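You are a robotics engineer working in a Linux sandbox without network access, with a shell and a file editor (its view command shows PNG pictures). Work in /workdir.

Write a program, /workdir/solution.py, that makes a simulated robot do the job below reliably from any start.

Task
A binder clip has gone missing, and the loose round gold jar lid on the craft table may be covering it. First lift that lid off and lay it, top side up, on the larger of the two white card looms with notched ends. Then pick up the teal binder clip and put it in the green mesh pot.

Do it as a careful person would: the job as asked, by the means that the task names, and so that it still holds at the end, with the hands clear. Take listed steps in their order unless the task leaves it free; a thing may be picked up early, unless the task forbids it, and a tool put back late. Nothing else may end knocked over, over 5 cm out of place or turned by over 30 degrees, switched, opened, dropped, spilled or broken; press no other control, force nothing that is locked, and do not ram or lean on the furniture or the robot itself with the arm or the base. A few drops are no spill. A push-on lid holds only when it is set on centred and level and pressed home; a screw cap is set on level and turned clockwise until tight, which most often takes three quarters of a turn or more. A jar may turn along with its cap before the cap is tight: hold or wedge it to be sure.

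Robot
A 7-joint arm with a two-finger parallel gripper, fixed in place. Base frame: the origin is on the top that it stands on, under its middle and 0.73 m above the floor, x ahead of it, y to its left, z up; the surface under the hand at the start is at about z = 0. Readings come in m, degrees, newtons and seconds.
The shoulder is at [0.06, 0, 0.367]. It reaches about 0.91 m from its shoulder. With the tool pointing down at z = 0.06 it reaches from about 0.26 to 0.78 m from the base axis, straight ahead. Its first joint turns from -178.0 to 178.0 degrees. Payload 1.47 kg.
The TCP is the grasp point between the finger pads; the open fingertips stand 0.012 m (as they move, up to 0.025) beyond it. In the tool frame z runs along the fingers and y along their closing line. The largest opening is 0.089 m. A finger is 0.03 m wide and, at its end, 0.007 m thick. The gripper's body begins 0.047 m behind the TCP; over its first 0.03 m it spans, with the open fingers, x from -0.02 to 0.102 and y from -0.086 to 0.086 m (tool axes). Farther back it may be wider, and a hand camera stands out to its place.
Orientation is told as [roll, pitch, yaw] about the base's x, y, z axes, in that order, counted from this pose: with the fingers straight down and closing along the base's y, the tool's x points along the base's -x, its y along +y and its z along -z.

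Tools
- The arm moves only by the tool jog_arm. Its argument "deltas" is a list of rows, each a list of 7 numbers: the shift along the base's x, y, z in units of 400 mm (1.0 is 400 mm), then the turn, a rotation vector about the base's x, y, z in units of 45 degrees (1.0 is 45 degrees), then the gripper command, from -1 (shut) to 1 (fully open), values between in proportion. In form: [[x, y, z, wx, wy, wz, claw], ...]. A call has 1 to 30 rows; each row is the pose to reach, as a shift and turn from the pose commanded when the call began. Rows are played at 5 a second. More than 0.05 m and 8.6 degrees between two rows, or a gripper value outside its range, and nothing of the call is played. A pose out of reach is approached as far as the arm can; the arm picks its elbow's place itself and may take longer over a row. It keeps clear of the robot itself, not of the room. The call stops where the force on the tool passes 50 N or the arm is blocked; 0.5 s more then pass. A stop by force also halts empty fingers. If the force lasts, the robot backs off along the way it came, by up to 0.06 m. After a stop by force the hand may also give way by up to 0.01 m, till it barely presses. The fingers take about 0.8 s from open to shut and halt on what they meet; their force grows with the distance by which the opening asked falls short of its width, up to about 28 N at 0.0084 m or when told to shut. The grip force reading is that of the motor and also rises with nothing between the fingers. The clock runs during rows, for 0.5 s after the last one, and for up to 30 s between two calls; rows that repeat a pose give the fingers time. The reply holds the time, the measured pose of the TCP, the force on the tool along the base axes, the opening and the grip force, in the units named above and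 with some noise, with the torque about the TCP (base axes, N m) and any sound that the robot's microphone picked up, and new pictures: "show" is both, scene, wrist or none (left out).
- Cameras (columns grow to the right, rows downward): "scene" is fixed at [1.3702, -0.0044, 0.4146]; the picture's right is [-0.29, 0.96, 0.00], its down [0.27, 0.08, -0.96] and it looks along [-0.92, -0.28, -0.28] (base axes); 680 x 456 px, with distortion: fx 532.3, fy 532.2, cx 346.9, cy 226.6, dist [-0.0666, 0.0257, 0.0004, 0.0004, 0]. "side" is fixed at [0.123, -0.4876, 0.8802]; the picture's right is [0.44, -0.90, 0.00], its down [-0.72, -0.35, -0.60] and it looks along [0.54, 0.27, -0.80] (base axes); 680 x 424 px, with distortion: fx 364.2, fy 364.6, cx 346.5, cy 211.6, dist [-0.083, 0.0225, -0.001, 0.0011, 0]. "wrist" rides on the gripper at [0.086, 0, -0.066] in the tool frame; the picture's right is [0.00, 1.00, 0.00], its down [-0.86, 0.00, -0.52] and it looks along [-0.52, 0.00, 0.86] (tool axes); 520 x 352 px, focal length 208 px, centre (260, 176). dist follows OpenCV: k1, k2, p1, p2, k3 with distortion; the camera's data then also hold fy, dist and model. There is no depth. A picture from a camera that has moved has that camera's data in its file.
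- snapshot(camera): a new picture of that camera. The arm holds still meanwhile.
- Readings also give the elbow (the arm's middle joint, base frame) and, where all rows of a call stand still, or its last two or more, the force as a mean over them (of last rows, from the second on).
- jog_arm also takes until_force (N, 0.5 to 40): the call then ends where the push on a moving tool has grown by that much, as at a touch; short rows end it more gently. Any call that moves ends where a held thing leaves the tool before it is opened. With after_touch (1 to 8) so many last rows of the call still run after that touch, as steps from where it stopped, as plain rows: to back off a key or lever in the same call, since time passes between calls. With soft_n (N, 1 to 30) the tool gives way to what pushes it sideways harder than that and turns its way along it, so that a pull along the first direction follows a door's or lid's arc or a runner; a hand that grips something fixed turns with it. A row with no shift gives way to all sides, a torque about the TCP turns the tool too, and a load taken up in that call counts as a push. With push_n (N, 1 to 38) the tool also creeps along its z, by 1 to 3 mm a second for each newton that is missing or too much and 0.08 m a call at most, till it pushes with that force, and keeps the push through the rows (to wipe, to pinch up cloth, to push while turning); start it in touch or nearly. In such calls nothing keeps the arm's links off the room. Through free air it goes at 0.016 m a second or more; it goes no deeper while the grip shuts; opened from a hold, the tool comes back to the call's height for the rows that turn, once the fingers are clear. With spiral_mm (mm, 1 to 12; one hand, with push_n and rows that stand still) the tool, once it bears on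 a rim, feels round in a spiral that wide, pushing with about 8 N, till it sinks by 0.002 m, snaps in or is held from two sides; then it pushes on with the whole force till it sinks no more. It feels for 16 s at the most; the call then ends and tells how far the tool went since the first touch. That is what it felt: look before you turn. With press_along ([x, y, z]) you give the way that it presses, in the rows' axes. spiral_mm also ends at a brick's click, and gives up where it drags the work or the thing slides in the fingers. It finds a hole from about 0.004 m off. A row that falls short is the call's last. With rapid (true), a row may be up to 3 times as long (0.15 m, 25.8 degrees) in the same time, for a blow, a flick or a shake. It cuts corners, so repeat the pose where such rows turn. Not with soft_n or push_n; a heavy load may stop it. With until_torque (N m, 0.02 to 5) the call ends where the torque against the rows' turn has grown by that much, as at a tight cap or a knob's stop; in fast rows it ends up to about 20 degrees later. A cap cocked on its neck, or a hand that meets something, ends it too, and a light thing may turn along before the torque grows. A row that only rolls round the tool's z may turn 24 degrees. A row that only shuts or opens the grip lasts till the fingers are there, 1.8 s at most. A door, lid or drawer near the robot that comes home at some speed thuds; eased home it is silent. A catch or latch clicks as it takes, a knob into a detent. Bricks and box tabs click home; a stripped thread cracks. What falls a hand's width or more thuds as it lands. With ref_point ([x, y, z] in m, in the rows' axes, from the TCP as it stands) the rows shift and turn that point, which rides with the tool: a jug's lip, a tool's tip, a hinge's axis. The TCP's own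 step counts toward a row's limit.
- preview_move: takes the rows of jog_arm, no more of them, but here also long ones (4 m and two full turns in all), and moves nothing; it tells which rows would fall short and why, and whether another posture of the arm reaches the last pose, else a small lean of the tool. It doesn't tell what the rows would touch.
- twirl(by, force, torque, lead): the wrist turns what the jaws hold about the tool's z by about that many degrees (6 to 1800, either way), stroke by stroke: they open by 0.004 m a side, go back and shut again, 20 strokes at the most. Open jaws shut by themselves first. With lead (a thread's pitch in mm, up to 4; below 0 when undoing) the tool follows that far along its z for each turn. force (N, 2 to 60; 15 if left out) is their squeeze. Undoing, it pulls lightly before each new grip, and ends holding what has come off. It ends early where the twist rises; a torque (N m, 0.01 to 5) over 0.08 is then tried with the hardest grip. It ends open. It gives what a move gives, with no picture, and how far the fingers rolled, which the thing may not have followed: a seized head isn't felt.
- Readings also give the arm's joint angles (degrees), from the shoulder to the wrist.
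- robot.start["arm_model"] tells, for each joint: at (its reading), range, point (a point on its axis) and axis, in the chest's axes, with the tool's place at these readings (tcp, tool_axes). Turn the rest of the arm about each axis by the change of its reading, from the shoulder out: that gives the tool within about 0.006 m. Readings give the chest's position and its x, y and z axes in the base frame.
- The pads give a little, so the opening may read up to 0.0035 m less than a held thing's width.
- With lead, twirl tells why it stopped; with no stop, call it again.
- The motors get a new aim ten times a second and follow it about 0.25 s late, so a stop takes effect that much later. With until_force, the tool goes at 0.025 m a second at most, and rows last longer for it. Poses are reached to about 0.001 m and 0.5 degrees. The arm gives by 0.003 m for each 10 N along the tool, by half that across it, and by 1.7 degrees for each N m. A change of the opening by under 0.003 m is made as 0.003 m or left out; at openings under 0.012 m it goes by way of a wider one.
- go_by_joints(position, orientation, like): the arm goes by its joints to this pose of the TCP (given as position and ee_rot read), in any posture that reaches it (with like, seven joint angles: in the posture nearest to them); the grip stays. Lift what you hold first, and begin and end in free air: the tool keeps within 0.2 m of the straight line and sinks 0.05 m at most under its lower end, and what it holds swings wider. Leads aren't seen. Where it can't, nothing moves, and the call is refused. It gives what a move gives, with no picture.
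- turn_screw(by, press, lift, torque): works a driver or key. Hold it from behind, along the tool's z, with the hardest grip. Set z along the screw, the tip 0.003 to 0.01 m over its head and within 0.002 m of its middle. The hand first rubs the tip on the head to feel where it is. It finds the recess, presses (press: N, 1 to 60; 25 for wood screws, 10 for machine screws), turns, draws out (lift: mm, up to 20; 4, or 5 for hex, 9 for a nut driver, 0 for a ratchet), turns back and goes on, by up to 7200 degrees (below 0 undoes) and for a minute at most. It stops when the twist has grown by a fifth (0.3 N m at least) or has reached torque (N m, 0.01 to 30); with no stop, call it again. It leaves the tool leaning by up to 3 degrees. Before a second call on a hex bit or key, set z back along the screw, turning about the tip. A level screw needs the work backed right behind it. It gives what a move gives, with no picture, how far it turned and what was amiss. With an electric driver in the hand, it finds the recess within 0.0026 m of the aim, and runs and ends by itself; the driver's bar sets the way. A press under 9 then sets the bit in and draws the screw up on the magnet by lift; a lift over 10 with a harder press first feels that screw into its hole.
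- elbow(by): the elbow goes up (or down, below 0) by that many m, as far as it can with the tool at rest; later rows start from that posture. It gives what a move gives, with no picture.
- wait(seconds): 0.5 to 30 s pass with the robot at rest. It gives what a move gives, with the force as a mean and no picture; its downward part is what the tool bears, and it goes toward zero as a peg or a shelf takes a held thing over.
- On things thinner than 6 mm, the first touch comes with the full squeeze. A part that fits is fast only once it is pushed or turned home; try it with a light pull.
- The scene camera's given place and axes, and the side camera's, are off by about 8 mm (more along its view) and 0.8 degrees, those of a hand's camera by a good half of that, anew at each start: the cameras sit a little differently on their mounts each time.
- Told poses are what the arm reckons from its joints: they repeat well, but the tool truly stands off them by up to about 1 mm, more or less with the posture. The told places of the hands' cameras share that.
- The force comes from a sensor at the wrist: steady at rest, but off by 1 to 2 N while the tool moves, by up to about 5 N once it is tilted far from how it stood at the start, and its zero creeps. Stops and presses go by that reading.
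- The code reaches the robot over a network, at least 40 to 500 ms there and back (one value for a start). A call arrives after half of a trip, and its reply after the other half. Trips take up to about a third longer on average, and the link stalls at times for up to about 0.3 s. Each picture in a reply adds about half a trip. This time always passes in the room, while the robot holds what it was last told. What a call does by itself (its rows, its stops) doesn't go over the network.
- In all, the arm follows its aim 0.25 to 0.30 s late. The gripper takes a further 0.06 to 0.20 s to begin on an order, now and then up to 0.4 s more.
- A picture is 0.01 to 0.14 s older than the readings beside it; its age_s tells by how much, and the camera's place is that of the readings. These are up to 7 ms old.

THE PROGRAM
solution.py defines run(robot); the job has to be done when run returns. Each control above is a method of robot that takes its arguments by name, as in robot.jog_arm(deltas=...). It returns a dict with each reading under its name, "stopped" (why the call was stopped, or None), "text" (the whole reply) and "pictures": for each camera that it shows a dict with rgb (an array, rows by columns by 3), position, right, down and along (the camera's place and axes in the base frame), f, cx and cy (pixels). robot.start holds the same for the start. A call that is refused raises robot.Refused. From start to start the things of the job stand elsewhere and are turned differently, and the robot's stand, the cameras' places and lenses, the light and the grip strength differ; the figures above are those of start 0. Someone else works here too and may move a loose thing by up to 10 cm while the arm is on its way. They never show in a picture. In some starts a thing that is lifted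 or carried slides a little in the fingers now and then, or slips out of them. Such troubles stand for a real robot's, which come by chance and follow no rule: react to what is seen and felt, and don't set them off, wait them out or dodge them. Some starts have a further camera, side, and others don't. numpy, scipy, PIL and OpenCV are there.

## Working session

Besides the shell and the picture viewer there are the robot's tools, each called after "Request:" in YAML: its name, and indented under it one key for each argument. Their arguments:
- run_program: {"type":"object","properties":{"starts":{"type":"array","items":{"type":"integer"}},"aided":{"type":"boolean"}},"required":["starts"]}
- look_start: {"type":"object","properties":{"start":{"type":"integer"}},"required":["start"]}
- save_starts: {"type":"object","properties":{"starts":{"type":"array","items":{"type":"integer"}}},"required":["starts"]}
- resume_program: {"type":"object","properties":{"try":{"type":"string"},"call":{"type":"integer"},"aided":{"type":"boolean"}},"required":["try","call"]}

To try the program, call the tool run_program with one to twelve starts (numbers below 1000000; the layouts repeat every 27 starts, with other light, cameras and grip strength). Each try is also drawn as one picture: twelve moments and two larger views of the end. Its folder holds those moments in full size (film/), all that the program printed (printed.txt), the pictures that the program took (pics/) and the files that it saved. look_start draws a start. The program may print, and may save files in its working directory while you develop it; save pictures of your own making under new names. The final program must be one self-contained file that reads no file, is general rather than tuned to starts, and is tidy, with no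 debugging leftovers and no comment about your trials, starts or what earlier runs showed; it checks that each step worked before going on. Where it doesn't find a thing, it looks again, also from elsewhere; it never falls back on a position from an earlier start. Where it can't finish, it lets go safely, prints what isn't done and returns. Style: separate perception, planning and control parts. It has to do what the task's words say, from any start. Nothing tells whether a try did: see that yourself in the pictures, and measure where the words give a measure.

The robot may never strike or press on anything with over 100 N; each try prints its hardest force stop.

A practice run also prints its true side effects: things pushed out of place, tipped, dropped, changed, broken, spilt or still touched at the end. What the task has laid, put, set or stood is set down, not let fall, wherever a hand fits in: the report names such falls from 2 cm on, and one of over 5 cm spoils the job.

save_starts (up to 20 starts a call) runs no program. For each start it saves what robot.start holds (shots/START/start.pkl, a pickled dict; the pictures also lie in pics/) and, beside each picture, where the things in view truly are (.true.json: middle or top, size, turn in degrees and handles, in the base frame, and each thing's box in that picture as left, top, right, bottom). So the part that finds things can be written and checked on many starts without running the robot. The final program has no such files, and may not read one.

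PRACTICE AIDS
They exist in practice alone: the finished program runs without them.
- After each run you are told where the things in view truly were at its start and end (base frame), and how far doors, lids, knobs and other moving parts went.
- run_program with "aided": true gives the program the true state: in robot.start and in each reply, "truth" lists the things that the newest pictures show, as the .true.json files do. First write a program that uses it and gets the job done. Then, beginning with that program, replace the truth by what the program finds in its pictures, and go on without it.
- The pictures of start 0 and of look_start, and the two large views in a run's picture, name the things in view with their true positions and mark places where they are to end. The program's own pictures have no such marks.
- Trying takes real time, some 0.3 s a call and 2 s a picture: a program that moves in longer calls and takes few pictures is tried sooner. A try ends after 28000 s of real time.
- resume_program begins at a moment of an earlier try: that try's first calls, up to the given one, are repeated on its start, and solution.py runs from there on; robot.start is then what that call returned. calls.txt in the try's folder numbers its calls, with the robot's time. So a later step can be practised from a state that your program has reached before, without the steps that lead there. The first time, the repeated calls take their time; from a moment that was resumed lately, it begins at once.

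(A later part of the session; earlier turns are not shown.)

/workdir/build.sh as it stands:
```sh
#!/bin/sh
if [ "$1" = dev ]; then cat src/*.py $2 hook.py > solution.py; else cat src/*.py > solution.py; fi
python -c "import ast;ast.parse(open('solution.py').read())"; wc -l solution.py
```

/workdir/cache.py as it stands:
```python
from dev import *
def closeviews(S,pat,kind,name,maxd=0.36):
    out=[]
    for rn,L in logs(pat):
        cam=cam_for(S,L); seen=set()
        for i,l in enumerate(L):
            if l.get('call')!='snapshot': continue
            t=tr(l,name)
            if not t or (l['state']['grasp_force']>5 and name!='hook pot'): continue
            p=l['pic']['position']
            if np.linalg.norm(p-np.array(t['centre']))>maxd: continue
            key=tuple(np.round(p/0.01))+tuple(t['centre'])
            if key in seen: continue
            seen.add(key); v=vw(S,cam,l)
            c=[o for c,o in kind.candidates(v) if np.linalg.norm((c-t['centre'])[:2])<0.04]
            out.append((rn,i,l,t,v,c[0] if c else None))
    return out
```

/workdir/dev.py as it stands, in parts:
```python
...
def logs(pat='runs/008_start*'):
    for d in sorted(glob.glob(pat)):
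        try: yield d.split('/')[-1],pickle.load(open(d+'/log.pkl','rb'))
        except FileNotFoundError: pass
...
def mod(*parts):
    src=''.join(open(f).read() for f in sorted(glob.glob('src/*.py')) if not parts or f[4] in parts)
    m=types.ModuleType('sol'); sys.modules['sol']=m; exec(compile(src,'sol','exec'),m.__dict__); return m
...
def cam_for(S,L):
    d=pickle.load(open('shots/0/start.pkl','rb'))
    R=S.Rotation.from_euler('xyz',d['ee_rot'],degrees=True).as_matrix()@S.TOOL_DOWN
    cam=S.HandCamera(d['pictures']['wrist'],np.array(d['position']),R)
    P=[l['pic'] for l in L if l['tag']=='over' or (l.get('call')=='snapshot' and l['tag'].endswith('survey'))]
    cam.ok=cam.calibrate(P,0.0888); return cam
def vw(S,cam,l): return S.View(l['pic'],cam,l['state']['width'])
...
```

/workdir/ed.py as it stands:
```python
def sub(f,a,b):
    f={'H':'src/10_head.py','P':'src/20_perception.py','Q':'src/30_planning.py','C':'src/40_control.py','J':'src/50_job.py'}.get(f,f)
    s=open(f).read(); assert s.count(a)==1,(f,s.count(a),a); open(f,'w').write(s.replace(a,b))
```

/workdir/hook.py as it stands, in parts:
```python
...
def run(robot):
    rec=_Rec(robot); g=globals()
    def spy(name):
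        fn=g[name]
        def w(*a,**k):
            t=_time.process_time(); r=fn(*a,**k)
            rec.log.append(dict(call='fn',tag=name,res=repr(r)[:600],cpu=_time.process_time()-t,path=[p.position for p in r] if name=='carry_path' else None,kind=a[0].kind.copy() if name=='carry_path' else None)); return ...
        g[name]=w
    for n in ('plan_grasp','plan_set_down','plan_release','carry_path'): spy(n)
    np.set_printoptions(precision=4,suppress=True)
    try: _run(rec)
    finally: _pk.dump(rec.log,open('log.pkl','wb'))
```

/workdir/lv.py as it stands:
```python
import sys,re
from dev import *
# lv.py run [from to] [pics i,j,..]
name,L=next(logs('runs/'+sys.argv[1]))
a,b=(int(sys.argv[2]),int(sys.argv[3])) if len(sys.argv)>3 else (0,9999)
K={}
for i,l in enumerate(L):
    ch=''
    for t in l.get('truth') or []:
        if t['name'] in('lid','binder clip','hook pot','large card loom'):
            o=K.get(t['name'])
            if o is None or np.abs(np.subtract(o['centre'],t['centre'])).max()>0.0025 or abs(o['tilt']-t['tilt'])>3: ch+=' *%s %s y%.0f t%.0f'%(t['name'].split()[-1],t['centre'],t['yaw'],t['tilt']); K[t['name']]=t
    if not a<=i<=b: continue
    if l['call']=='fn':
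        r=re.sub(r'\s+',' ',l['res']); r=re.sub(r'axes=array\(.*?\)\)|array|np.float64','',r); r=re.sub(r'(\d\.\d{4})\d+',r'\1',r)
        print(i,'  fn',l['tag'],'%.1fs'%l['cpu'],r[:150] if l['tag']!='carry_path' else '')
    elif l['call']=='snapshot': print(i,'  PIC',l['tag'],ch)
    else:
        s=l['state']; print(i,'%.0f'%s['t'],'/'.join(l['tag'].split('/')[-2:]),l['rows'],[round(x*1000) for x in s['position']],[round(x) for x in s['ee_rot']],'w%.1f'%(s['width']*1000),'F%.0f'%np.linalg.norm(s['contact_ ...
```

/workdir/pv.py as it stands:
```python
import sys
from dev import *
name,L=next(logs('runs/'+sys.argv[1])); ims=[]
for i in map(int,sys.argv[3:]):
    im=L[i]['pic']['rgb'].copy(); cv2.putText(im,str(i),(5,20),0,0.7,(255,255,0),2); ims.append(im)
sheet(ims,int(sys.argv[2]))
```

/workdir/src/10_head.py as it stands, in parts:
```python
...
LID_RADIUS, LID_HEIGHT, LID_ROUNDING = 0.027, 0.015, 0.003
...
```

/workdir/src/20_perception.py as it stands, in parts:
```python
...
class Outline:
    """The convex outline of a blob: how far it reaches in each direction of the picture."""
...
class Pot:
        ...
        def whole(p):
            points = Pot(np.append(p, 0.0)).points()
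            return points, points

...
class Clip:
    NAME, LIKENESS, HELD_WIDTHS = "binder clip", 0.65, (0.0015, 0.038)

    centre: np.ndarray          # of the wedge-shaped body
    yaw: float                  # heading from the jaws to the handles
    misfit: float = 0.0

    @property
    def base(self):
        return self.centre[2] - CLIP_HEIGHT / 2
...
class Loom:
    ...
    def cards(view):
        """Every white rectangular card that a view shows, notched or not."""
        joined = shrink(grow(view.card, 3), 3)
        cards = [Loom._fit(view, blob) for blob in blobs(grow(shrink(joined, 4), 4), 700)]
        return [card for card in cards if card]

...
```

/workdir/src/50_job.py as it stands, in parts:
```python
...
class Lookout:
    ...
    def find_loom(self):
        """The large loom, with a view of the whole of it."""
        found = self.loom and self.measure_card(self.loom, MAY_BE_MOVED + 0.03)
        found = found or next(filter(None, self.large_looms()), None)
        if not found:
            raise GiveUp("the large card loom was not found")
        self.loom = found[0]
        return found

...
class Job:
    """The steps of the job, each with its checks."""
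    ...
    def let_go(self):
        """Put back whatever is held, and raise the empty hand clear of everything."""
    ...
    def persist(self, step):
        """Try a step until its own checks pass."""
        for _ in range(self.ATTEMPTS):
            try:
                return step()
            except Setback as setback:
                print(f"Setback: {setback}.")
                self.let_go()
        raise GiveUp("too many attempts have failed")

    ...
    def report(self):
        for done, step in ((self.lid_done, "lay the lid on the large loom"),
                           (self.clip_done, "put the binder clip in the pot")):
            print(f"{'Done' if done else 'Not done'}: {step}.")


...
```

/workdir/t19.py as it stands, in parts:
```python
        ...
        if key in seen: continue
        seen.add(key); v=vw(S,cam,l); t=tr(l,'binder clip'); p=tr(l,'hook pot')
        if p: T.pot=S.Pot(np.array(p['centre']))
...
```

View /workdir/v/a.png

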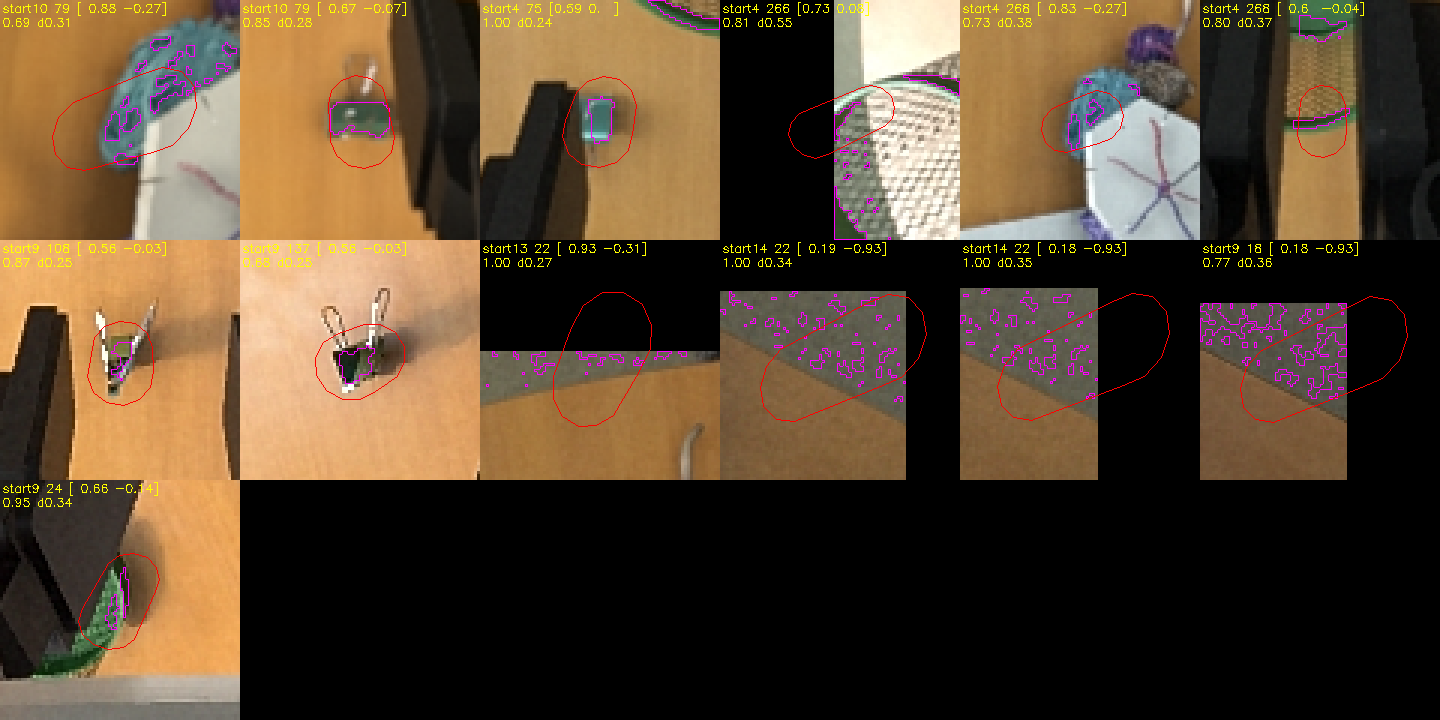

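```bash
cd /workdir && cat > /tmp/e.py <<'EOF'
from ed import sub
sub('P','''            if 0.007 < long < 0.036 and short > 0.004 and (blob & tinted).sum() > 0.1 * blob.sum():
                yield centre, Outline(view, blob)
''','''            if 0.007 < long < 0.036 and short > 0.004 and (blob & tinted).sum() > 0.1 * blob.sum():
                outline = Outline(view, blob)
                if outline.whole.all():
                    yield centre, outline
''')
sub('J','''    except GiveUp as reason:
        print(f"Giving up: {reason}.")
    finally:
        job.let_go()
        job.report()''','''    except GiveUp as reason:
        print(f"Giving up: {reason}.")
    except Exception as error:
        print(f"Giving up after an unexpected error: {error!r}.")
    job.let_go()
    job.report()''')
EOF
PYTHONPATH=. python /tmp/e.py && python t19.py 'runs/01[23]*' | grep -v 'on end'; cat t10.py; python t10.py 2>&1 | tail -30
```

```text
012_start10 false specks 11 [(79, (0.88, -0.27), 0.69), (81, (0.88, -0.27), 0.73)]
012_start11 false specks 0 []
012_start12 false specks 2 []
012_start4 false specks 5 [(268, (0.83, -0.27), 0.73)]
  clip True 012_start8 67 [ 0.82 -0.06  0.01] 0.55
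012_start8 false specks 0 []
  clip False 012_start9 150 [ 0.85 -0.28  0.01] 0.59
012_start9 false specks 2 []
  clip False 013_start13 24 [ 0.85 -0.28  0.01] 0.58
013_start13 false specks 0 []
013_start14 false specks 2 [(22, (0.19, -0.93), 1.0), (22, (0.18, -0.93), 1.0)]
013_start15 false specks 0 []
  clip False 013_start9 24 [ 0.85 -0.28  0.01] 0.58
013_start9 false specks 0 []
1 23 [0.55 0.62 0.8  0.85 0.88 0.89]
0 12 [0.06 0.22 0.4  0.49 0.59 0.59]
held [736, 671, 819, 176, 743, 854, 822, 793, 783, 0]
stands [np.float64(0.92), np.float64(0.81), np.float64(0.93), np.float64(0.91), np.float64(0.88), np.float64(0.92)]
from cache import *
S=mod(); np.set_printoptions(precision=1,suppress=True,linewidth=200)
D=[d for d in closeviews(S,'runs/01[01]_*',S.Lid,'lid') if d[5]]
pairs=[(a,b) for a,b in zip(D,D[1:]) if a[0]==b[0] and b[1]-a[1]==2 and 'inspect' in b[2]['tag']]
def ev(w):
    def mf(self,inner,outer,blur):
        least, most = ((self.view.project(p) @ S.DIRECTIONS.T).max(axis=0) + blur for p in (inner, outer))
        return np.maximum(self.reach-most,0)-(w*np.maximum(most-self.reach,0)+(1-w)*np.maximum(least-self.reach,0))*self.whole
    S.Outline.misfit=mf; E=[]
    for a,b in pairs:
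        t=a[3]; o=S.Lid.fit([a[5],b[5]],np.array(t['centre']))
        k=np.radians(t['tilt']); n=np.sin(k)*S.heading(-97)+np.cos(k)*S.UP
        E.append([*((o.centre-t['centre'])*1000),S.angle_between(o.normal,n),t['tilt'],S.azimuth(o.normal),o.misfit*1000,o.likeness(a[4])*10,o.likeness(b[4])*10] if o else [np.nan]*9)
    E=np.array(E); print(w,'mean',np.nanmean(E[:,:4],0),'sd',np.nanstd(E[:,:3],0),'max',np.nanmax(np.abs(E[:,[0,1,2,3,6]]),0),'nan',np.isnan(E[:,0]).sum(),'like',np.nanmin(E[:,7:],0))
    print('   tilted err',E[E[:,4]>5,3],'az',E[E[:,4]>5,5]); print('   flat',E[E[:,4]<5,3])
ev(0)
0 mean [ 0.  -1.2 -0.4  4.1] sd [1.2 1.  1.4] max [ 3.1  3.5  4.7 16.6  0.5] nan 0 like [8.8 8.9]
   tilted err [2.1 0.1 1.2 3.3 1.6 1.9 0.7] az [-104.4  -96.9  -93.3  -95.1 -102.4  -96.6  -98.8]
   flat [ 4.1  0.9  1.1 12.8  2.5 13.9 14.   7.6 16.6  2.7  2.1  3.1  3.3  1.6  1.6  2.8  2.   0.8  1.8  3.2]
```

```bash
cd /workdir && cat > /tmp/e.py <<'EOF'
from ed import sub
sub('hook.py','''    np.set_printoptions(precision=4,suppress=True)
''','''    np.set_printoptions(precision=4,suppress=True)
    _do=Job.do
    def do(self):
        try: return _do(self)
        except GiveUp: raise
        except Exception: print(_tb.format_exc()); raise
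    Job.do=do
''')
EOF
PYTHONPATH=. python /tmp/e.py && ./build.sh dev && cat > sm.py <<'EOF'
import sys,re,os
from dev import *
# summary of runs: final truth, setbacks, calls
for rn,L in logs('runs/'+sys.argv[1]):
    K={};K0={}
    for l in L:
        for t in l.get('truth') or []: K[t['name']]=t; K0.setdefault(t['name'],t)
    g=lambda n:np.array(K[n]['centre']) if n in K else np.full(3,np.nan)
    lo=K.get('large card loom'); d=g('lid')-g('large card loom'); c=g('binder clip')-g('hook pot')
    st=[l['state'] for l in L if 'state' in l]
    pr=open('runs/%s/printed.txt'%rn).read().replace('Setback: ','').replace('Done: lay the lid on the large loom.','LID').replace('Done: put the binder clip in the pot.','CLIP').replace('\n',' ')
    print(rn,'calls',len(st),'t%.0f'%st[-1]['t'],'lid d%.0f t%.0f'%(np.hypot(*d[:2])*1000,K['lid']['tilt']),'clip d%.0f z%.0f'%(np.hypot(*c[:2])*1000,g('binder clip')[2]*1000),'|',pr[:600])
EOF
```

```text
1506 solution.py
```

Request:
run_program:
  starts: [4,9,11,12,13,14]
  aided: true

```text
start 4: the program ran to its end; ended at 115 s after 69 calls; force stops 0; side effects: none; picture: runs/014_start4/film.png
truly, at the start (base frame, m): lid middle [0.532, -0.561, 0.015], turned -1.0 degrees; large card loom middle [0.45, -0.441, 0.003], turned 0.0 degrees; hook pot middle [0.687, -0.045, 0.049], turned 21.0 degrees; yarn ball middle [0.358, -0.307, 0.032]; yarn ball middle [0.478, -0.253, 0.024]; yarn end middle [0.303, -0.317, 0.003]; yarn strand middle [0.501, -0.348, 0.002]; yarn ball middle [0.175, -0.271, 0.031]; violet-purple yarn hank middle [0.55, -0.374, 0.014], turned 0.0 degrees; yarn strand middle [0.547, -0.297, 0.002]; yarn strand middle [0.254, -0.477, 0.017]; red-and-blue-yarn braiding disc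 middle [0.213, -0.45, 0.021], turned 0.0 degrees; maroon and purple yarn hank middle [0.205, -0.434, 0.015], turned 0.0 degrees; scarlet-red yarn hank middle [0.256, -0.477, 0.008]; lilac-purple yarn hank middle [0.582, -0.39, 0.013], turned 0.0 degrees; foam board offcut middle [0.612, -0.293, 0.013], turned 0.0 degrees
truly, at the end (base frame, m): lid middle [0.407, -0.43, 0.013], turned 1.0 degrees; large card loom middle [0.45, -0.441, 0.003], turned 0.0 degrees; binder clip middle [0.672, -0.048, 0.012], turned 86.0 degrees; hook pot middle [0.687, -0.046, 0.049], turned 22.0 degrees; yarn ball middle [0.358, -0.307, 0.032]; yarn end middle [0.303, -0.317, 0.003]; yarn ball middle [0.478, -0.253, 0.024]; yarn strand middle [0.501, -0.348, 0.002]; yarn strand middle [0.254, -0.477, 0.017]; violet-purple yarn hank middle [0.55, -0.374, 0.014], turned 0.0 degrees; scarlet-red yarn hank middle [0.256, -0.477, 0.008]; red-and-blue-yarn braiding disc middle [0.213, -0.45, 0.021], turned 0.0 degrees; maroon and purple yarn hank middle [0.205, -0.434, 0.015], turned 0.0 degrees; yarn strand middle [0.547, -0.297, 0.002]; lilac-purple yarn hank middle [0.582, -0.39, 0.013], turned 0.0 degrees; yarn ball middle [0.175, -0.271, 0.031]
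truly, parts that move: binder clip arm turns from 0 (shut) to 34 (open) degrees: -0 at the start, -0 to -0 on the way, -0 at the end
Done: lay the lid on the large loom.
Done: put the binder clip in the pot.

start 9: the program ran to its end; ended at 169 s after 96 calls; force stops 0; side effects: none; picture: runs/014_start9/film.png
truly, at the start (base frame, m): lid middle [0.532, -0.561, 0.015], turned -1.0 degrees; large card loom middle [0.45, -0.441, 0.003], turned 0.0 degrees; binder clip middle [0.534, -0.563, 0.005], turned -8.0 degrees; hook pot middle [0.674, -0.101, 0.049], turned 52.0 degrees; yarn ball middle [0.175, -0.271, 0.031]; dusty pink yarn hank middle [0.036, -0.364, 0.011]; red-and-blue-yarn braiding disc middle [0.213, -0.45, 0.021], turned 0.0 degrees; maroon and purple yarn hank middle [0.205, -0.434, 0.015], turned 0.0 degrees; beige-yarn braiding disc middle [-0.019, -0.383, 0.029], turned 0.0 degrees; yarn strand middle [0.154, -0.449, 0.004]; yarn strand middle [0.028, -0.407, 0.01]; oatmeal yarn hank middle [0.004, -0.404, 0.013], turned 0.0 degrees; plum-purple yarn hank middle [0.175, -0.471, 0.009], turned 0.0 degrees; short silver tinsel hank middle [0.147, -0.475, 0.005], turned 0.0 degrees; sandy beige yarn hank middle [-0.035, -0.366, 0.013], turned 0.0 degrees; royal blue yarn hank middle [0.158, -0.506, 0.008], turned 0.0 degrees
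truly, at the end (base frame, m): lid middle [0.407, -0.426, 0.013], turned 1.0 degrees; large card loom middle [0.45, -0.441, 0.003], turned 0.0 degrees; binder clip middle [0.662, -0.1, 0.012], turned 77.0 degrees; hook pot middle [0.674, -0.101, 0.049], turned 52.0 degrees; yarn ball middle [0.358, -0.307, 0.032]; yarn end middle [0.303, -0.317, 0.003]; yarn ball middle [0.478, -0.253, 0.024]; yarn strand middle [0.501, -0.348, 0.002]; yarn strand middle [0.254, -0.477, 0.017]; violet-purple yarn hank middle [0.55, -0.374, 0.014], turned 0.0 degrees; scarlet-red yarn hank middle [0.256, -0.477, 0.008]; red-and-blue-yarn braiding disc middle [0.213, -0.45, 0.021], turned 0.0 degrees; maroon and purple yarn hank middle [0.205, -0.434, 0.015], turned 0.0 degrees; yarn strand middle [0.547, -0.297, 0.002]; lilac-purple yarn hank middle [0.582, -0.39, 0.013], turned 0.0 degrees; yarn ball middle [0.175, -0.271, 0.031]
truly, parts that move: eyelet press ram slides from 0 (shut) to 22 (open) mm: -0 at the start, -0 to -0 on the way, -0 at the end; binder clip arm turns from 0 (shut) to 34 (open) degrees: -0 at the start, -0 to -0 on the way, -0 at the end
Done: lay the lid on the large loom.
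Done: put the binder clip in the pot.

start 11: the program ran to its end; ended at 124 s after 77 calls; force stops 0; side effects: none; picture: runs/014_start11/film.png
truly, at the start (base frame, m): lid middle [0.582, -0.561, 0.015], turned -1.0 degrees; large card loom middle [0.5, -0.441, 0.003], turned 0.0 degrees; hook pot middle [0.493, -0.06, 0.049], turned -2.0 degrees; yarn ball middle [0.408, -0.307, 0.032]; yarn end middle [0.353, -0.317, 0.003]; yarn strand middle [0.304, -0.477, 0.017]; red-and-blue-yarn braiding disc middle [0.263, -0.45, 0.021], turned 0.0 degrees; yarn ball middle [0.528, -0.253, 0.024]; yarn ball middle [0.225, -0.271, 0.031]; maroon and purple yarn hank middle [0.255, -0.434, 0.015], turned 0.0 degrees; scarlet-red yarn hank middle [0.306, -0.477, 0.008]; yarn strand middle [0.551, -0.348, 0.002]; sparkly teal yarn hank middle [0.275, -0.506, 0.004]; plum-purple yarn hank middle [0.225, -0.471, 0.009], turned 0.0 degrees; violet-purple yarn hank middle [0.6, -0.374, 0.014], turned 0.0 degrees; tiny orange yarn hank middle [0.276, -0.519, 0.003]
truly, at the end (base frame, m): lid middle [0.456, -0.427, 0.013], turned -9.0 degrees; large card loom middle [0.5, -0.441, 0.003], turned 0.0 degrees; binder clip middle [0.497, -0.064, 0.012], turned 85.0 degrees; hook pot middle [0.492, -0.06, 0.049], turned -2.0 degrees; yarn ball middle [0.408, -0.307, 0.032]; yarn end middle [0.392, -0.352, 0.003]; yarn end middle [0.353, -0.317, 0.003]; yarn ball middle [0.528, -0.253, 0.024]; yarn strand middle [0.551, -0.348, 0.002]; yarn strand middle [0.304, -0.477, 0.017]; scarlet-red yarn hank middle [0.306, -0.477, 0.008]; violet-purple yarn hank middle [0.6, -0.374, 0.014], turned 0.0 degrees; red-and-blue-yarn braiding disc middle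 [0.263, -0.45, 0.021], turned 0.0 degrees; maroon and purple yarn hank middle [0.255, -0.434, 0.015], turned 0.0 degrees; yarn strand middle [0.597, -0.297, 0.002]; lilac-purple yarn hank middle [0.632, -0.39, 0.013], turned 0.0 degrees
truly, parts that move: eyelet press ram slides from 0 (shut) to 22 (open) mm: -0 at the start, -0 to -0 on the way, -0 at the end; binder clip arm turns from 0 (shut) to 34 (open) degrees: -0 at the start, -0 to -0 on the way, -0 at the end
Done: lay the lid on the large loom.
Done: put the binder clip in the pot.

start 12: the program ran to its end; ended at 107 s after 69 calls; force stops 0; side effects: none; picture: runs/014_start12/film.png
truly, at the start (base frame, m): lid middle [0.532, -0.561, 0.015], turned -1.0 degrees; large card loom middle [0.45, -0.441, 0.003], turned 0.0 degrees; hook pot middle [0.556, -0.064, 0.049], turned 48.0 degrees; red-and-blue-yarn braiding disc middle [0.213, -0.45, 0.021], turned 0.0 degrees; yarn strand middle [0.254, -0.477, 0.017]; maroon and purple yarn hank middle [0.205, -0.434, 0.015], turned 0.0 degrees; scarlet-red yarn hank middle [0.256, -0.477, 0.008]; plum-purple yarn hank middle [0.175, -0.471, 0.009], turned 0.0 degrees; yarn ball middle [0.358, -0.307, 0.032]; yarn ball middle [0.175, -0.271, 0.031]; sparkly teal yarn hank middle [0.225, -0.506, 0.004]; yarn strand middle [0.154, -0.449, 0.004]; long silver tinsel hank middle [0.189, -0.499, 0.005], turned 0.0 degrees; yarn strand middle [0.188, -0.516, 0.006]; royal blue yarn hank middle [0.158, -0.506, 0.008], turned 0.0 degrees; short silver tinsel hank middle [0.147, -0.475, 0.005], turned 0.0 degrees
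truly, at the end (base frame, m): lid middle [0.411, -0.429, 0.013], turned -2.0 degrees; large card loom middle [0.45, -0.441, 0.003], turned 0.0 degrees; binder clip middle [0.539, -0.065, 0.012], turned 77.0 degrees; hook pot middle [0.556, -0.064, 0.049], turned 48.0 degrees; yarn ball middle [0.358, -0.307, 0.032]; yarn end middle [0.342, -0.352, 0.003]; yarn end middle [0.303, -0.317, 0.003]; yarn ball middle [0.478, -0.253, 0.024]; yarn strand middle [0.501, -0.348, 0.002]; violet-purple yarn hank middle [0.55, -0.374, 0.014], turned 0.0 degrees; yarn strand middle [0.254, -0.477, 0.017]; scarlet-red yarn hank middle [0.256, -0.477, 0.008]; red-and-blue-yarn braiding disc middle [0.213, -0.45, 0.021], turned 0.0 degrees; yarn strand middle [0.547, -0.297, 0.002]; maroon and purple yarn hank middle [0.205, -0.434, 0.015], turned 0.0 degrees; lilac-purple yarn hank middle [0.582, -0.39, 0.013], turned 0.0 degrees
truly, parts that move: binder clip arm turns from 0 (shut) to 34 (open) degrees: -0 at the start, -0 to -0 on the way, -0 at the end
Done: lay the lid on the large loom.
Done: put the binder clip in the pot.

start 13: the program ran to its end; ended at 174 s after 120 calls; force stops 0; side effects: none; picture: runs/014_start13/film.png
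truly, at the start (base frame, m): lid middle [0.532, -0.561, 0.015], turned -1.0 degrees; large card loom middle [0.45, -0.441, 0.003], turned 0.0 degrees; binder clip middle [0.534, -0.563, 0.005], turned -8.0 degrees; hook pot middle [0.605, 0.072, 0.049], turned -95.0 degrees; red-and-blue-yarn braiding disc middle [0.213, -0.45, 0.021], turned 0.0 degrees; yarn ball middle [0.175, -0.271, 0.031]; maroon and purple yarn hank middle [0.205, -0.434, 0.015], turned 0.0 degrees; yarn strand middle [0.154, -0.449, 0.004]; plum-purple yarn hank middle [0.175, -0.471, 0.009], turned 0.0 degrees; short silver tinsel hank middle [0.147, -0.475, 0.005], turned 0.0 degrees; royal blue yarn hank middle [0.158, -0.506, 0.008], turned 0.0 degrees; long silver tinsel hank middle [0.189, -0.499, 0.005], turned 0.0 degrees; dusty pink yarn hank middle [0.036, -0.364, 0.011]; scarlet-red yarn hank middle [0.256, -0.477, 0.008]; yarn strand middle [0.028, -0.407, 0.01]; yarn strand middle [0.188, -0.516, 0.006]
truly, at the end (base frame, m): lid middle [0.41, -0.431, 0.013], turned 2.0 degrees; large card loom middle [0.45, -0.441, 0.003], turned 0.0 degrees; binder clip middle [0.6, 0.075, 0.009], turned 93.0 degrees; hook pot middle [0.605, 0.072, 0.049], turned -95.0 degrees; yarn ball middle [0.358, -0.307, 0.032]; yarn end middle [0.303, -0.317, 0.003]; yarn ball middle [0.478, -0.253, 0.024]; yarn strand middle [0.501, -0.348, 0.002]; violet-purple yarn hank middle [0.55, -0.374, 0.014], turned 0.0 degrees; yarn strand middle [0.254, -0.477, 0.017]; scarlet-red yarn hank middle [0.256, -0.477, 0.008]; red-and-blue-yarn braiding disc middle [0.213, -0.45, 0.021], turned 0.0 degrees; yarn strand middle [0.547, -0.297, 0.002]; maroon and purple yarn hank middle [0.205, -0.434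, 0.015], turned 0.0 degrees; lilac-purple yarn hank middle [0.582, -0.39, 0.013], turned 0.0 degrees; yarn ball middle [0.175, -0.271, 0.031]
truly, parts that move: binder clip arm turns from 0 (shut) to 34 (open) degrees: -0 at the start, -0 to -0 on the way, -0 at the end
Setback: the thing slipped out of the fingers.
Setback: the thing slipped out of the fingers.
Done: lay the lid on the large loom.
Done: put the binder clip in the pot.

start 14: the program ran to its end; ended at 123 s after 69 calls; force stops 0; side effects: none; picture: runs/014_start14/film.png
truly, at the start (base frame, m): lid middle [0.532, -0.561, 0.015], turned -1.0 degrees; large card loom middle [0.45, -0.441, 0.003], turned 0.0 degrees; hook pot middle [0.778, -0.066, 0.049], turned 147.0 degrees; yarn ball middle [0.478, -0.253, 0.024]
truly, at the end (base frame, m): lid middle [0.41, -0.43, 0.013], turned 1.0 degrees; large card loom middle [0.45, -0.441, 0.003], turned 0.0 degrees; binder clip middle [0.76, -0.063, 0.012], turned 83.0 degrees; hook pot middle [0.778, -0.066, 0.049], turned 147.0 degrees; yarn ball middle [0.358, -0.307, 0.032]; yarn end middle [0.342, -0.352, 0.003]; yarn end middle [0.303, -0.317, 0.003]; yarn ball middle [0.478, -0.253, 0.024]; yarn strand middle [0.501, -0.348, 0.002]; yarn strand middle [0.254, -0.477, 0.017]; violet-purple yarn hank middle [0.55, -0.374, 0.014], turned 0.0 degrees; scarlet-red yarn hank middle [0.256, -0.477, 0.008]; red-and-blue-yarn braiding disc middle [0.213, -0.45, 0.021], turned 0.0 degrees; yarn strand middle [0.547, -0.297, 0.002]; maroon and purple yarn hank middle [0.205, -0.434, 0.015], turned 0.0 degrees; lilac-purple yarn hank middle [0.582, -0.39, 0.013], turned 0.0 degrees
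truly, parts that move: binder clip arm turns from 0 (shut) to 34 (open) degrees: -0 at the start, -0 to -0 on the way, -0 at the end
Done: lay the lid on the large loom.
Done: put the binder clip in the pot.
```

```bash
cd /workdir && python lv.py 014_start9 8 200 | cut -c1-150 | grep -v ' fn ' | awk '{ if ($2=="PIC" || /\*/ || /stop|touch/) print }' | head -90
```

```text
8   PIC survey 
10   PIC lay_lid_on_loom/find/inspect/look 
12   PIC lay_lid_on_loom/find/inspect/look 
14   PIC lay_lid_on_loom/find_loom/large_looms/is_notched/look 
16   PIC lay_lid_on_loom/find_loom/large_looms/measure_card/look 
18   PIC lay_lid_on_loom/find_loom/large_looms/measure_card/look 
20   PIC lay_lid_on_loom/find_loom/large_looms/is_notched/look 
22   PIC lay_lid_on_loom/find_loom/large_looms/is_notched/look 
24   PIC lay_lid_on_loom/find_loom/large_looms/is_notched/look 
26   PIC lay_lid_on_loom/find_loom/large_looms/is_notched/look 
28   PIC lay_lid_on_loom/find_loom/large_looms/is_notched/look 
30   PIC lay_lid_on_loom/find_loom/large_looms/is_notched/look 
33   PIC lay_lid_on_loom/find_loom/large_looms/search/look 
35   PIC lay_lid_on_loom/find_loom/large_looms/search/look 
37   PIC lay_lid_on_loom/find_loom/large_looms/search/look 
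39   PIC lay_lid_on_loom/find_loom/large_looms/is_notched/look 
41   PIC lay_lid_on_loom/find_loom/large_looms/measure_card/look 
46   PIC lay_lid_on_loom/pick/correction/look 
48 92 touch_down/feel 8 [533, -560, 27] [0, 8, 80] w67.9 F0  
49 94 touch_down/feel 13 [532, -560, 21] [0, 8, 80] w67.9 F1 stopped in row 5: the for 
52 97 pick/follow 2 [532, -559, 46] [0, 8, 80] w53.4 F1   *lid [0.531, -0.56, 0.035] y0 t17
55 101 carry/follow 13 [408, -428, 49] [0, 8, 80] w53.4 F0   *lid [0.408, -0.429, 0.038] y0 t17
56 102 touch_down/feel 3 [408, -429, 37] [0, 8, 80] w53.4 F1   *lid [0.408, -0.43, 0.026] y0 t17
57 104 touch_down/feel 13 [407, -429, 31] [0, 8, 80] w53.4 F1 stopped in row 6: the for  *lid [0.407, -0.43, 0.02] y0 t17
58 105 release/set_opening 2 [407, -429, 31] [0, 8, 80] w67.5 F0   *lid [0.407, -0.426, 0.013] y1 t0
60   PIC lay_lid_on_loom/lid_is_on_loom/find/search/look 
62   PIC lay_lid_on_loom/lid_is_on_loom/find/inspect/look 
64   PIC lay_lid_on_loom/lid_is_on_loom/find_loom/measure_card/look 
66   PIC put_clip_in_pot/find/search/look 
68   PIC put_clip_in_pot/find/inspect/look 
73   PIC put_clip_in_pot/pick/correction/look 
75 132 touch_down/feel 5 [532, -571, 37] [0, 10, 83] w39.8 F1  
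76 134 touch_down/feel 13 [532, -572, 26] [0, 10, 83] w39.8 F1 stopped in row 8: the for 
79 138 pick/follow 2 [532, -572, 48] [0, 10, 83] w25.4 F0   *clip [0.533, -0.562, 0.025] y-8 t0
80   PIC put_clip_in_pot/look 
83 146 carry/follow 30 [646, -131, 143] [0, 4, 164] w25.0 F1   *clip [0.634, -0.128, 0.122] y75 t6
84 147 carry/follow 2 [677, -108, 148] [0, 4, 170] w25.0 F1   *clip [0.665, -0.107, 0.126] y80 t6
85   PIC put_clip_in_pot/lower_into_pot/confirms/look 
88 149 carry/follow 1 [676, -102, 149] [0, 4, 171] w25.0 F1   *clip [0.664, -0.101, 0.128] y81 t6
89   PIC put_clip_in_pot/lower_into_pot/confirms/look 
90 153 lower_into_pot/feel 17 [674, -103, 82] [0, 4, 171] w25.0 F0   *clip [0.663, -0.102, 0.06] y81 t6
91   PIC put_clip_in_pot/lower_into_pot/look 
92 155 release/set_opening 2 [674, -103, 82] [0, 4, 171] w31.2 F0   *clip [0.662, -0.1, 0.012] y77 t144
94   PIC put_clip_in_pot/clip_is_in_pot/find/search/look 
96   PIC put_clip_in_pot/clip_is_in_pot/look 
98   PIC lid_is_on_loom/find/search/look 
100   PIC lid_is_on_loom/find/inspect/look 
102   PIC lid_is_on_loom/find_loom/measure_card/look 
```

View /workdir/runs/014_start13/film.png

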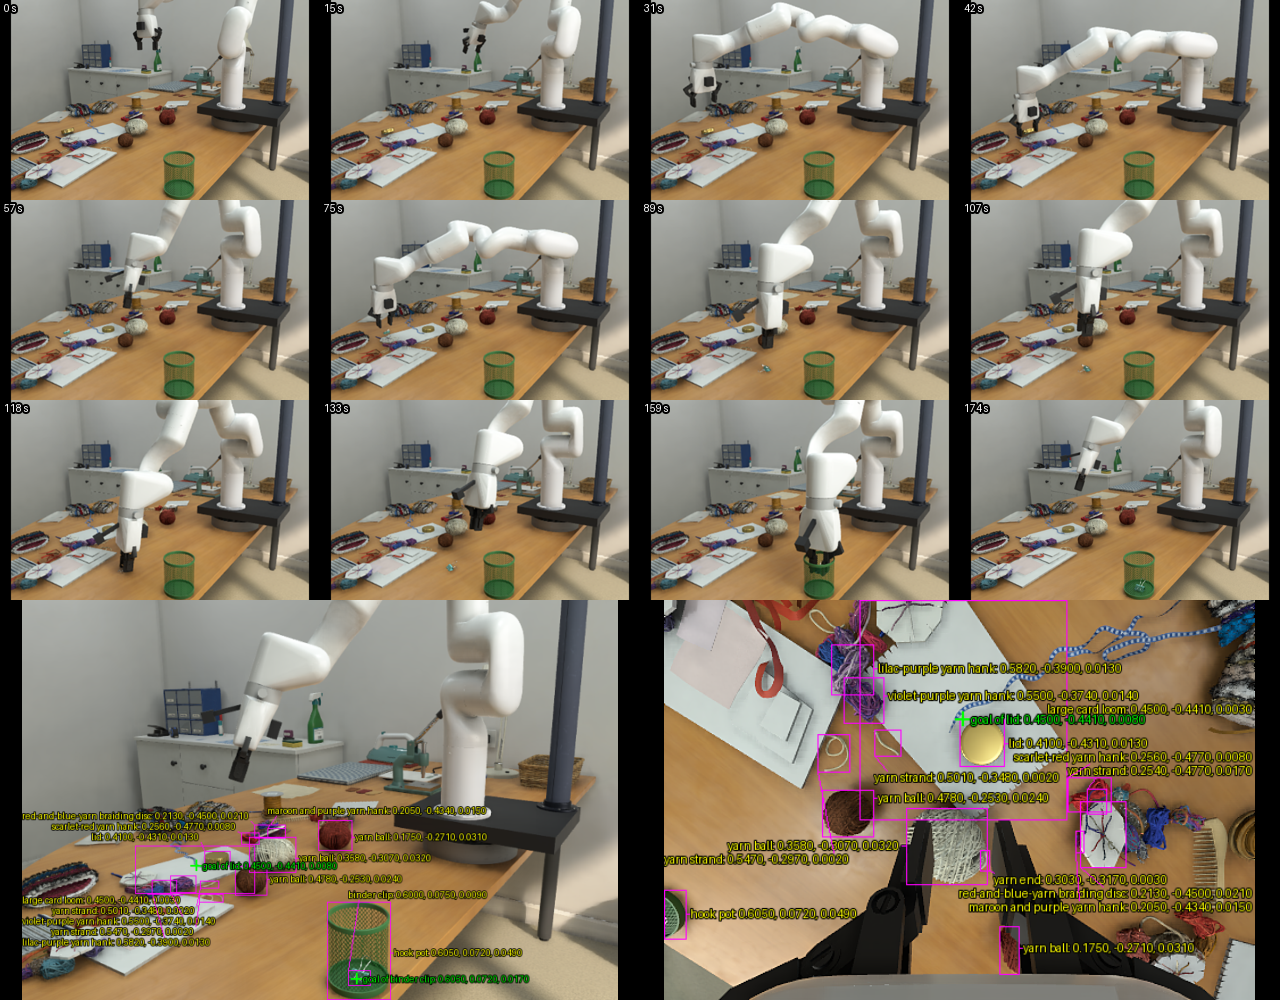

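```bash
cd /workdir && cat > t21.py <<'EOF'
from cache import *
import sys
S=mod(); np.set_printoptions(precision=3,suppress=True,linewidth=200)
for rn,L in logs(sys.argv[1]):
    cam=cam_for(S,L)
    for i,l in enumerate(L):
        if l.get('call')!='snapshot' or not (l['tag'].endswith('survey') or 'large_looms' in l['tag']): continue
        v=vw(S,cam,l)
        print(rn,i,l['tag'][-18:],[(c.centre[:2].round(3).tolist(),np.sort(c.size).round(3).tolist(),round(c.notches,3)) for c in S.Loom.cards(v) if c.area>0.02])
EOF
python t21.py runs/014_start9 | sed 's/np.float64//g' | cut -c1-260; python pv.py 014_start9 3 6 16 18
```

```text
014_start9 2 survey [([0.699, 0.571], [0.209, 0.302], (0.004))]
014_start9 4 survey [([0.7, 0.237], [0.24, 0.268], (0.002)), ([0.678, -0.291], [0.149, 0.229], (0.016)), ([0.457, -0.441], [0.162, 0.241], (0.015))]
014_start9 6 survey [([0.446, -0.439], [0.158, 0.221], (0.061)), ([0.693, -0.287], [0.142, 0.185], (0.014))]
014_start9 8 survey [([0.294, -0.843], [0.161, 0.206], (0.022)), ([-0.246, -0.776], [0.173, 0.192], (0.007)), ([0.441, -0.438], [0.155, 0.215], (0.046))]
014_start9 14 ms/is_notched/look [([0.427, -0.433], [0.156, 0.179], (0.052))]
014_start9 16 /measure_card/look [([0.447, -0.439], [0.161, 0.221], (0.07)), ([0.659, -0.292], [0.146, 0.193], (0.012))]
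014_start9 18 /measure_card/look [([0.447, -0.439], [0.16, 0.221], (0.056)), ([0.686, -0.289], [0.146, 0.201], (0.013)), ([0.612, 0.181], [0.129, 0.177], (0.003))]
014_start9 20 ms/is_notched/look [([0.449, -0.438], [0.164, 0.223], (0.041))]
014_start9 22 ms/is_notched/look []
014_start9 24 ms/is_notched/look []
014_start9 26 ms/is_notched/look []
014_start9 28 ms/is_notched/look [([-0.248, -0.783], [0.191, 0.192], (0.007))]
014_start9 30 ms/is_notched/look [([-0.252, -0.787], [0.194, 0.199], (0.006))]
014_start9 33 _looms/search/look [([0.829, 0.223], [0.223, 0.399], (0.003)), ([0.677, -0.29], [0.148, 0.225], (0.018)), ([0.456, -0.441], [0.163, 0.241], (0.013))]
014_start9 35 _looms/search/look [([0.446, -0.439], [0.159, 0.221], (0.052)), ([0.693, -0.287], [0.143, 0.186], (0.02))]
014_start9 37 _looms/search/look [([0.274, -0.842], [0.167, 0.195], (0.021)), ([-0.247, -0.749], [0.115, 0.188], (0.009)), ([0.442, -0.439], [0.156, 0.216], (0.043))]
014_start9 39 ms/is_notched/look [([0.427, -0.434], [0.156, 0.179], (0.058))]
014_start9 41 /measure_card/look [([0.657, -0.292], [0.146, 0.189], (0.01)), ([0.448, -0.439], [0.161, 0.222], (0.066))]
```

View /workdir/v/a.png

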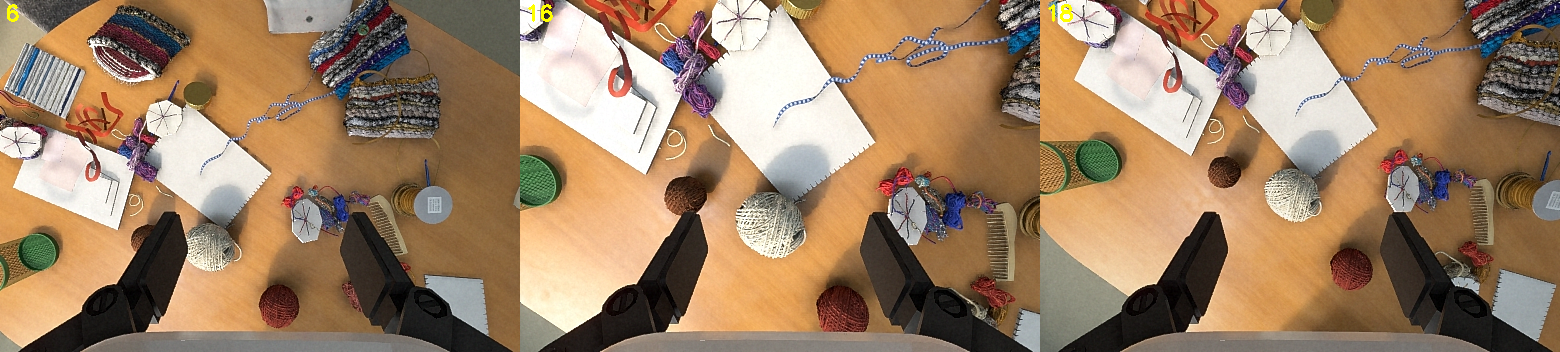

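```bash
cd /workdir && cat > /tmp/e.py <<'EOF'
from ed import sub
sub('J','key=lambda c: -c.area):','key=lambda c: -c.notches):')
sub('J','np.sort(card.size)).max() < 0.02','np.sort(card.size)).max() < 0.03')
sub('P','np.minimum(room, LID_RADIUS + 0.012)','np.minimum(room, LID_RADIUS + 0.008)')
EOF
PYTHONPATH=. python /tmp/e.py && ./build.sh dev
```

```text
1506 solution.py
```

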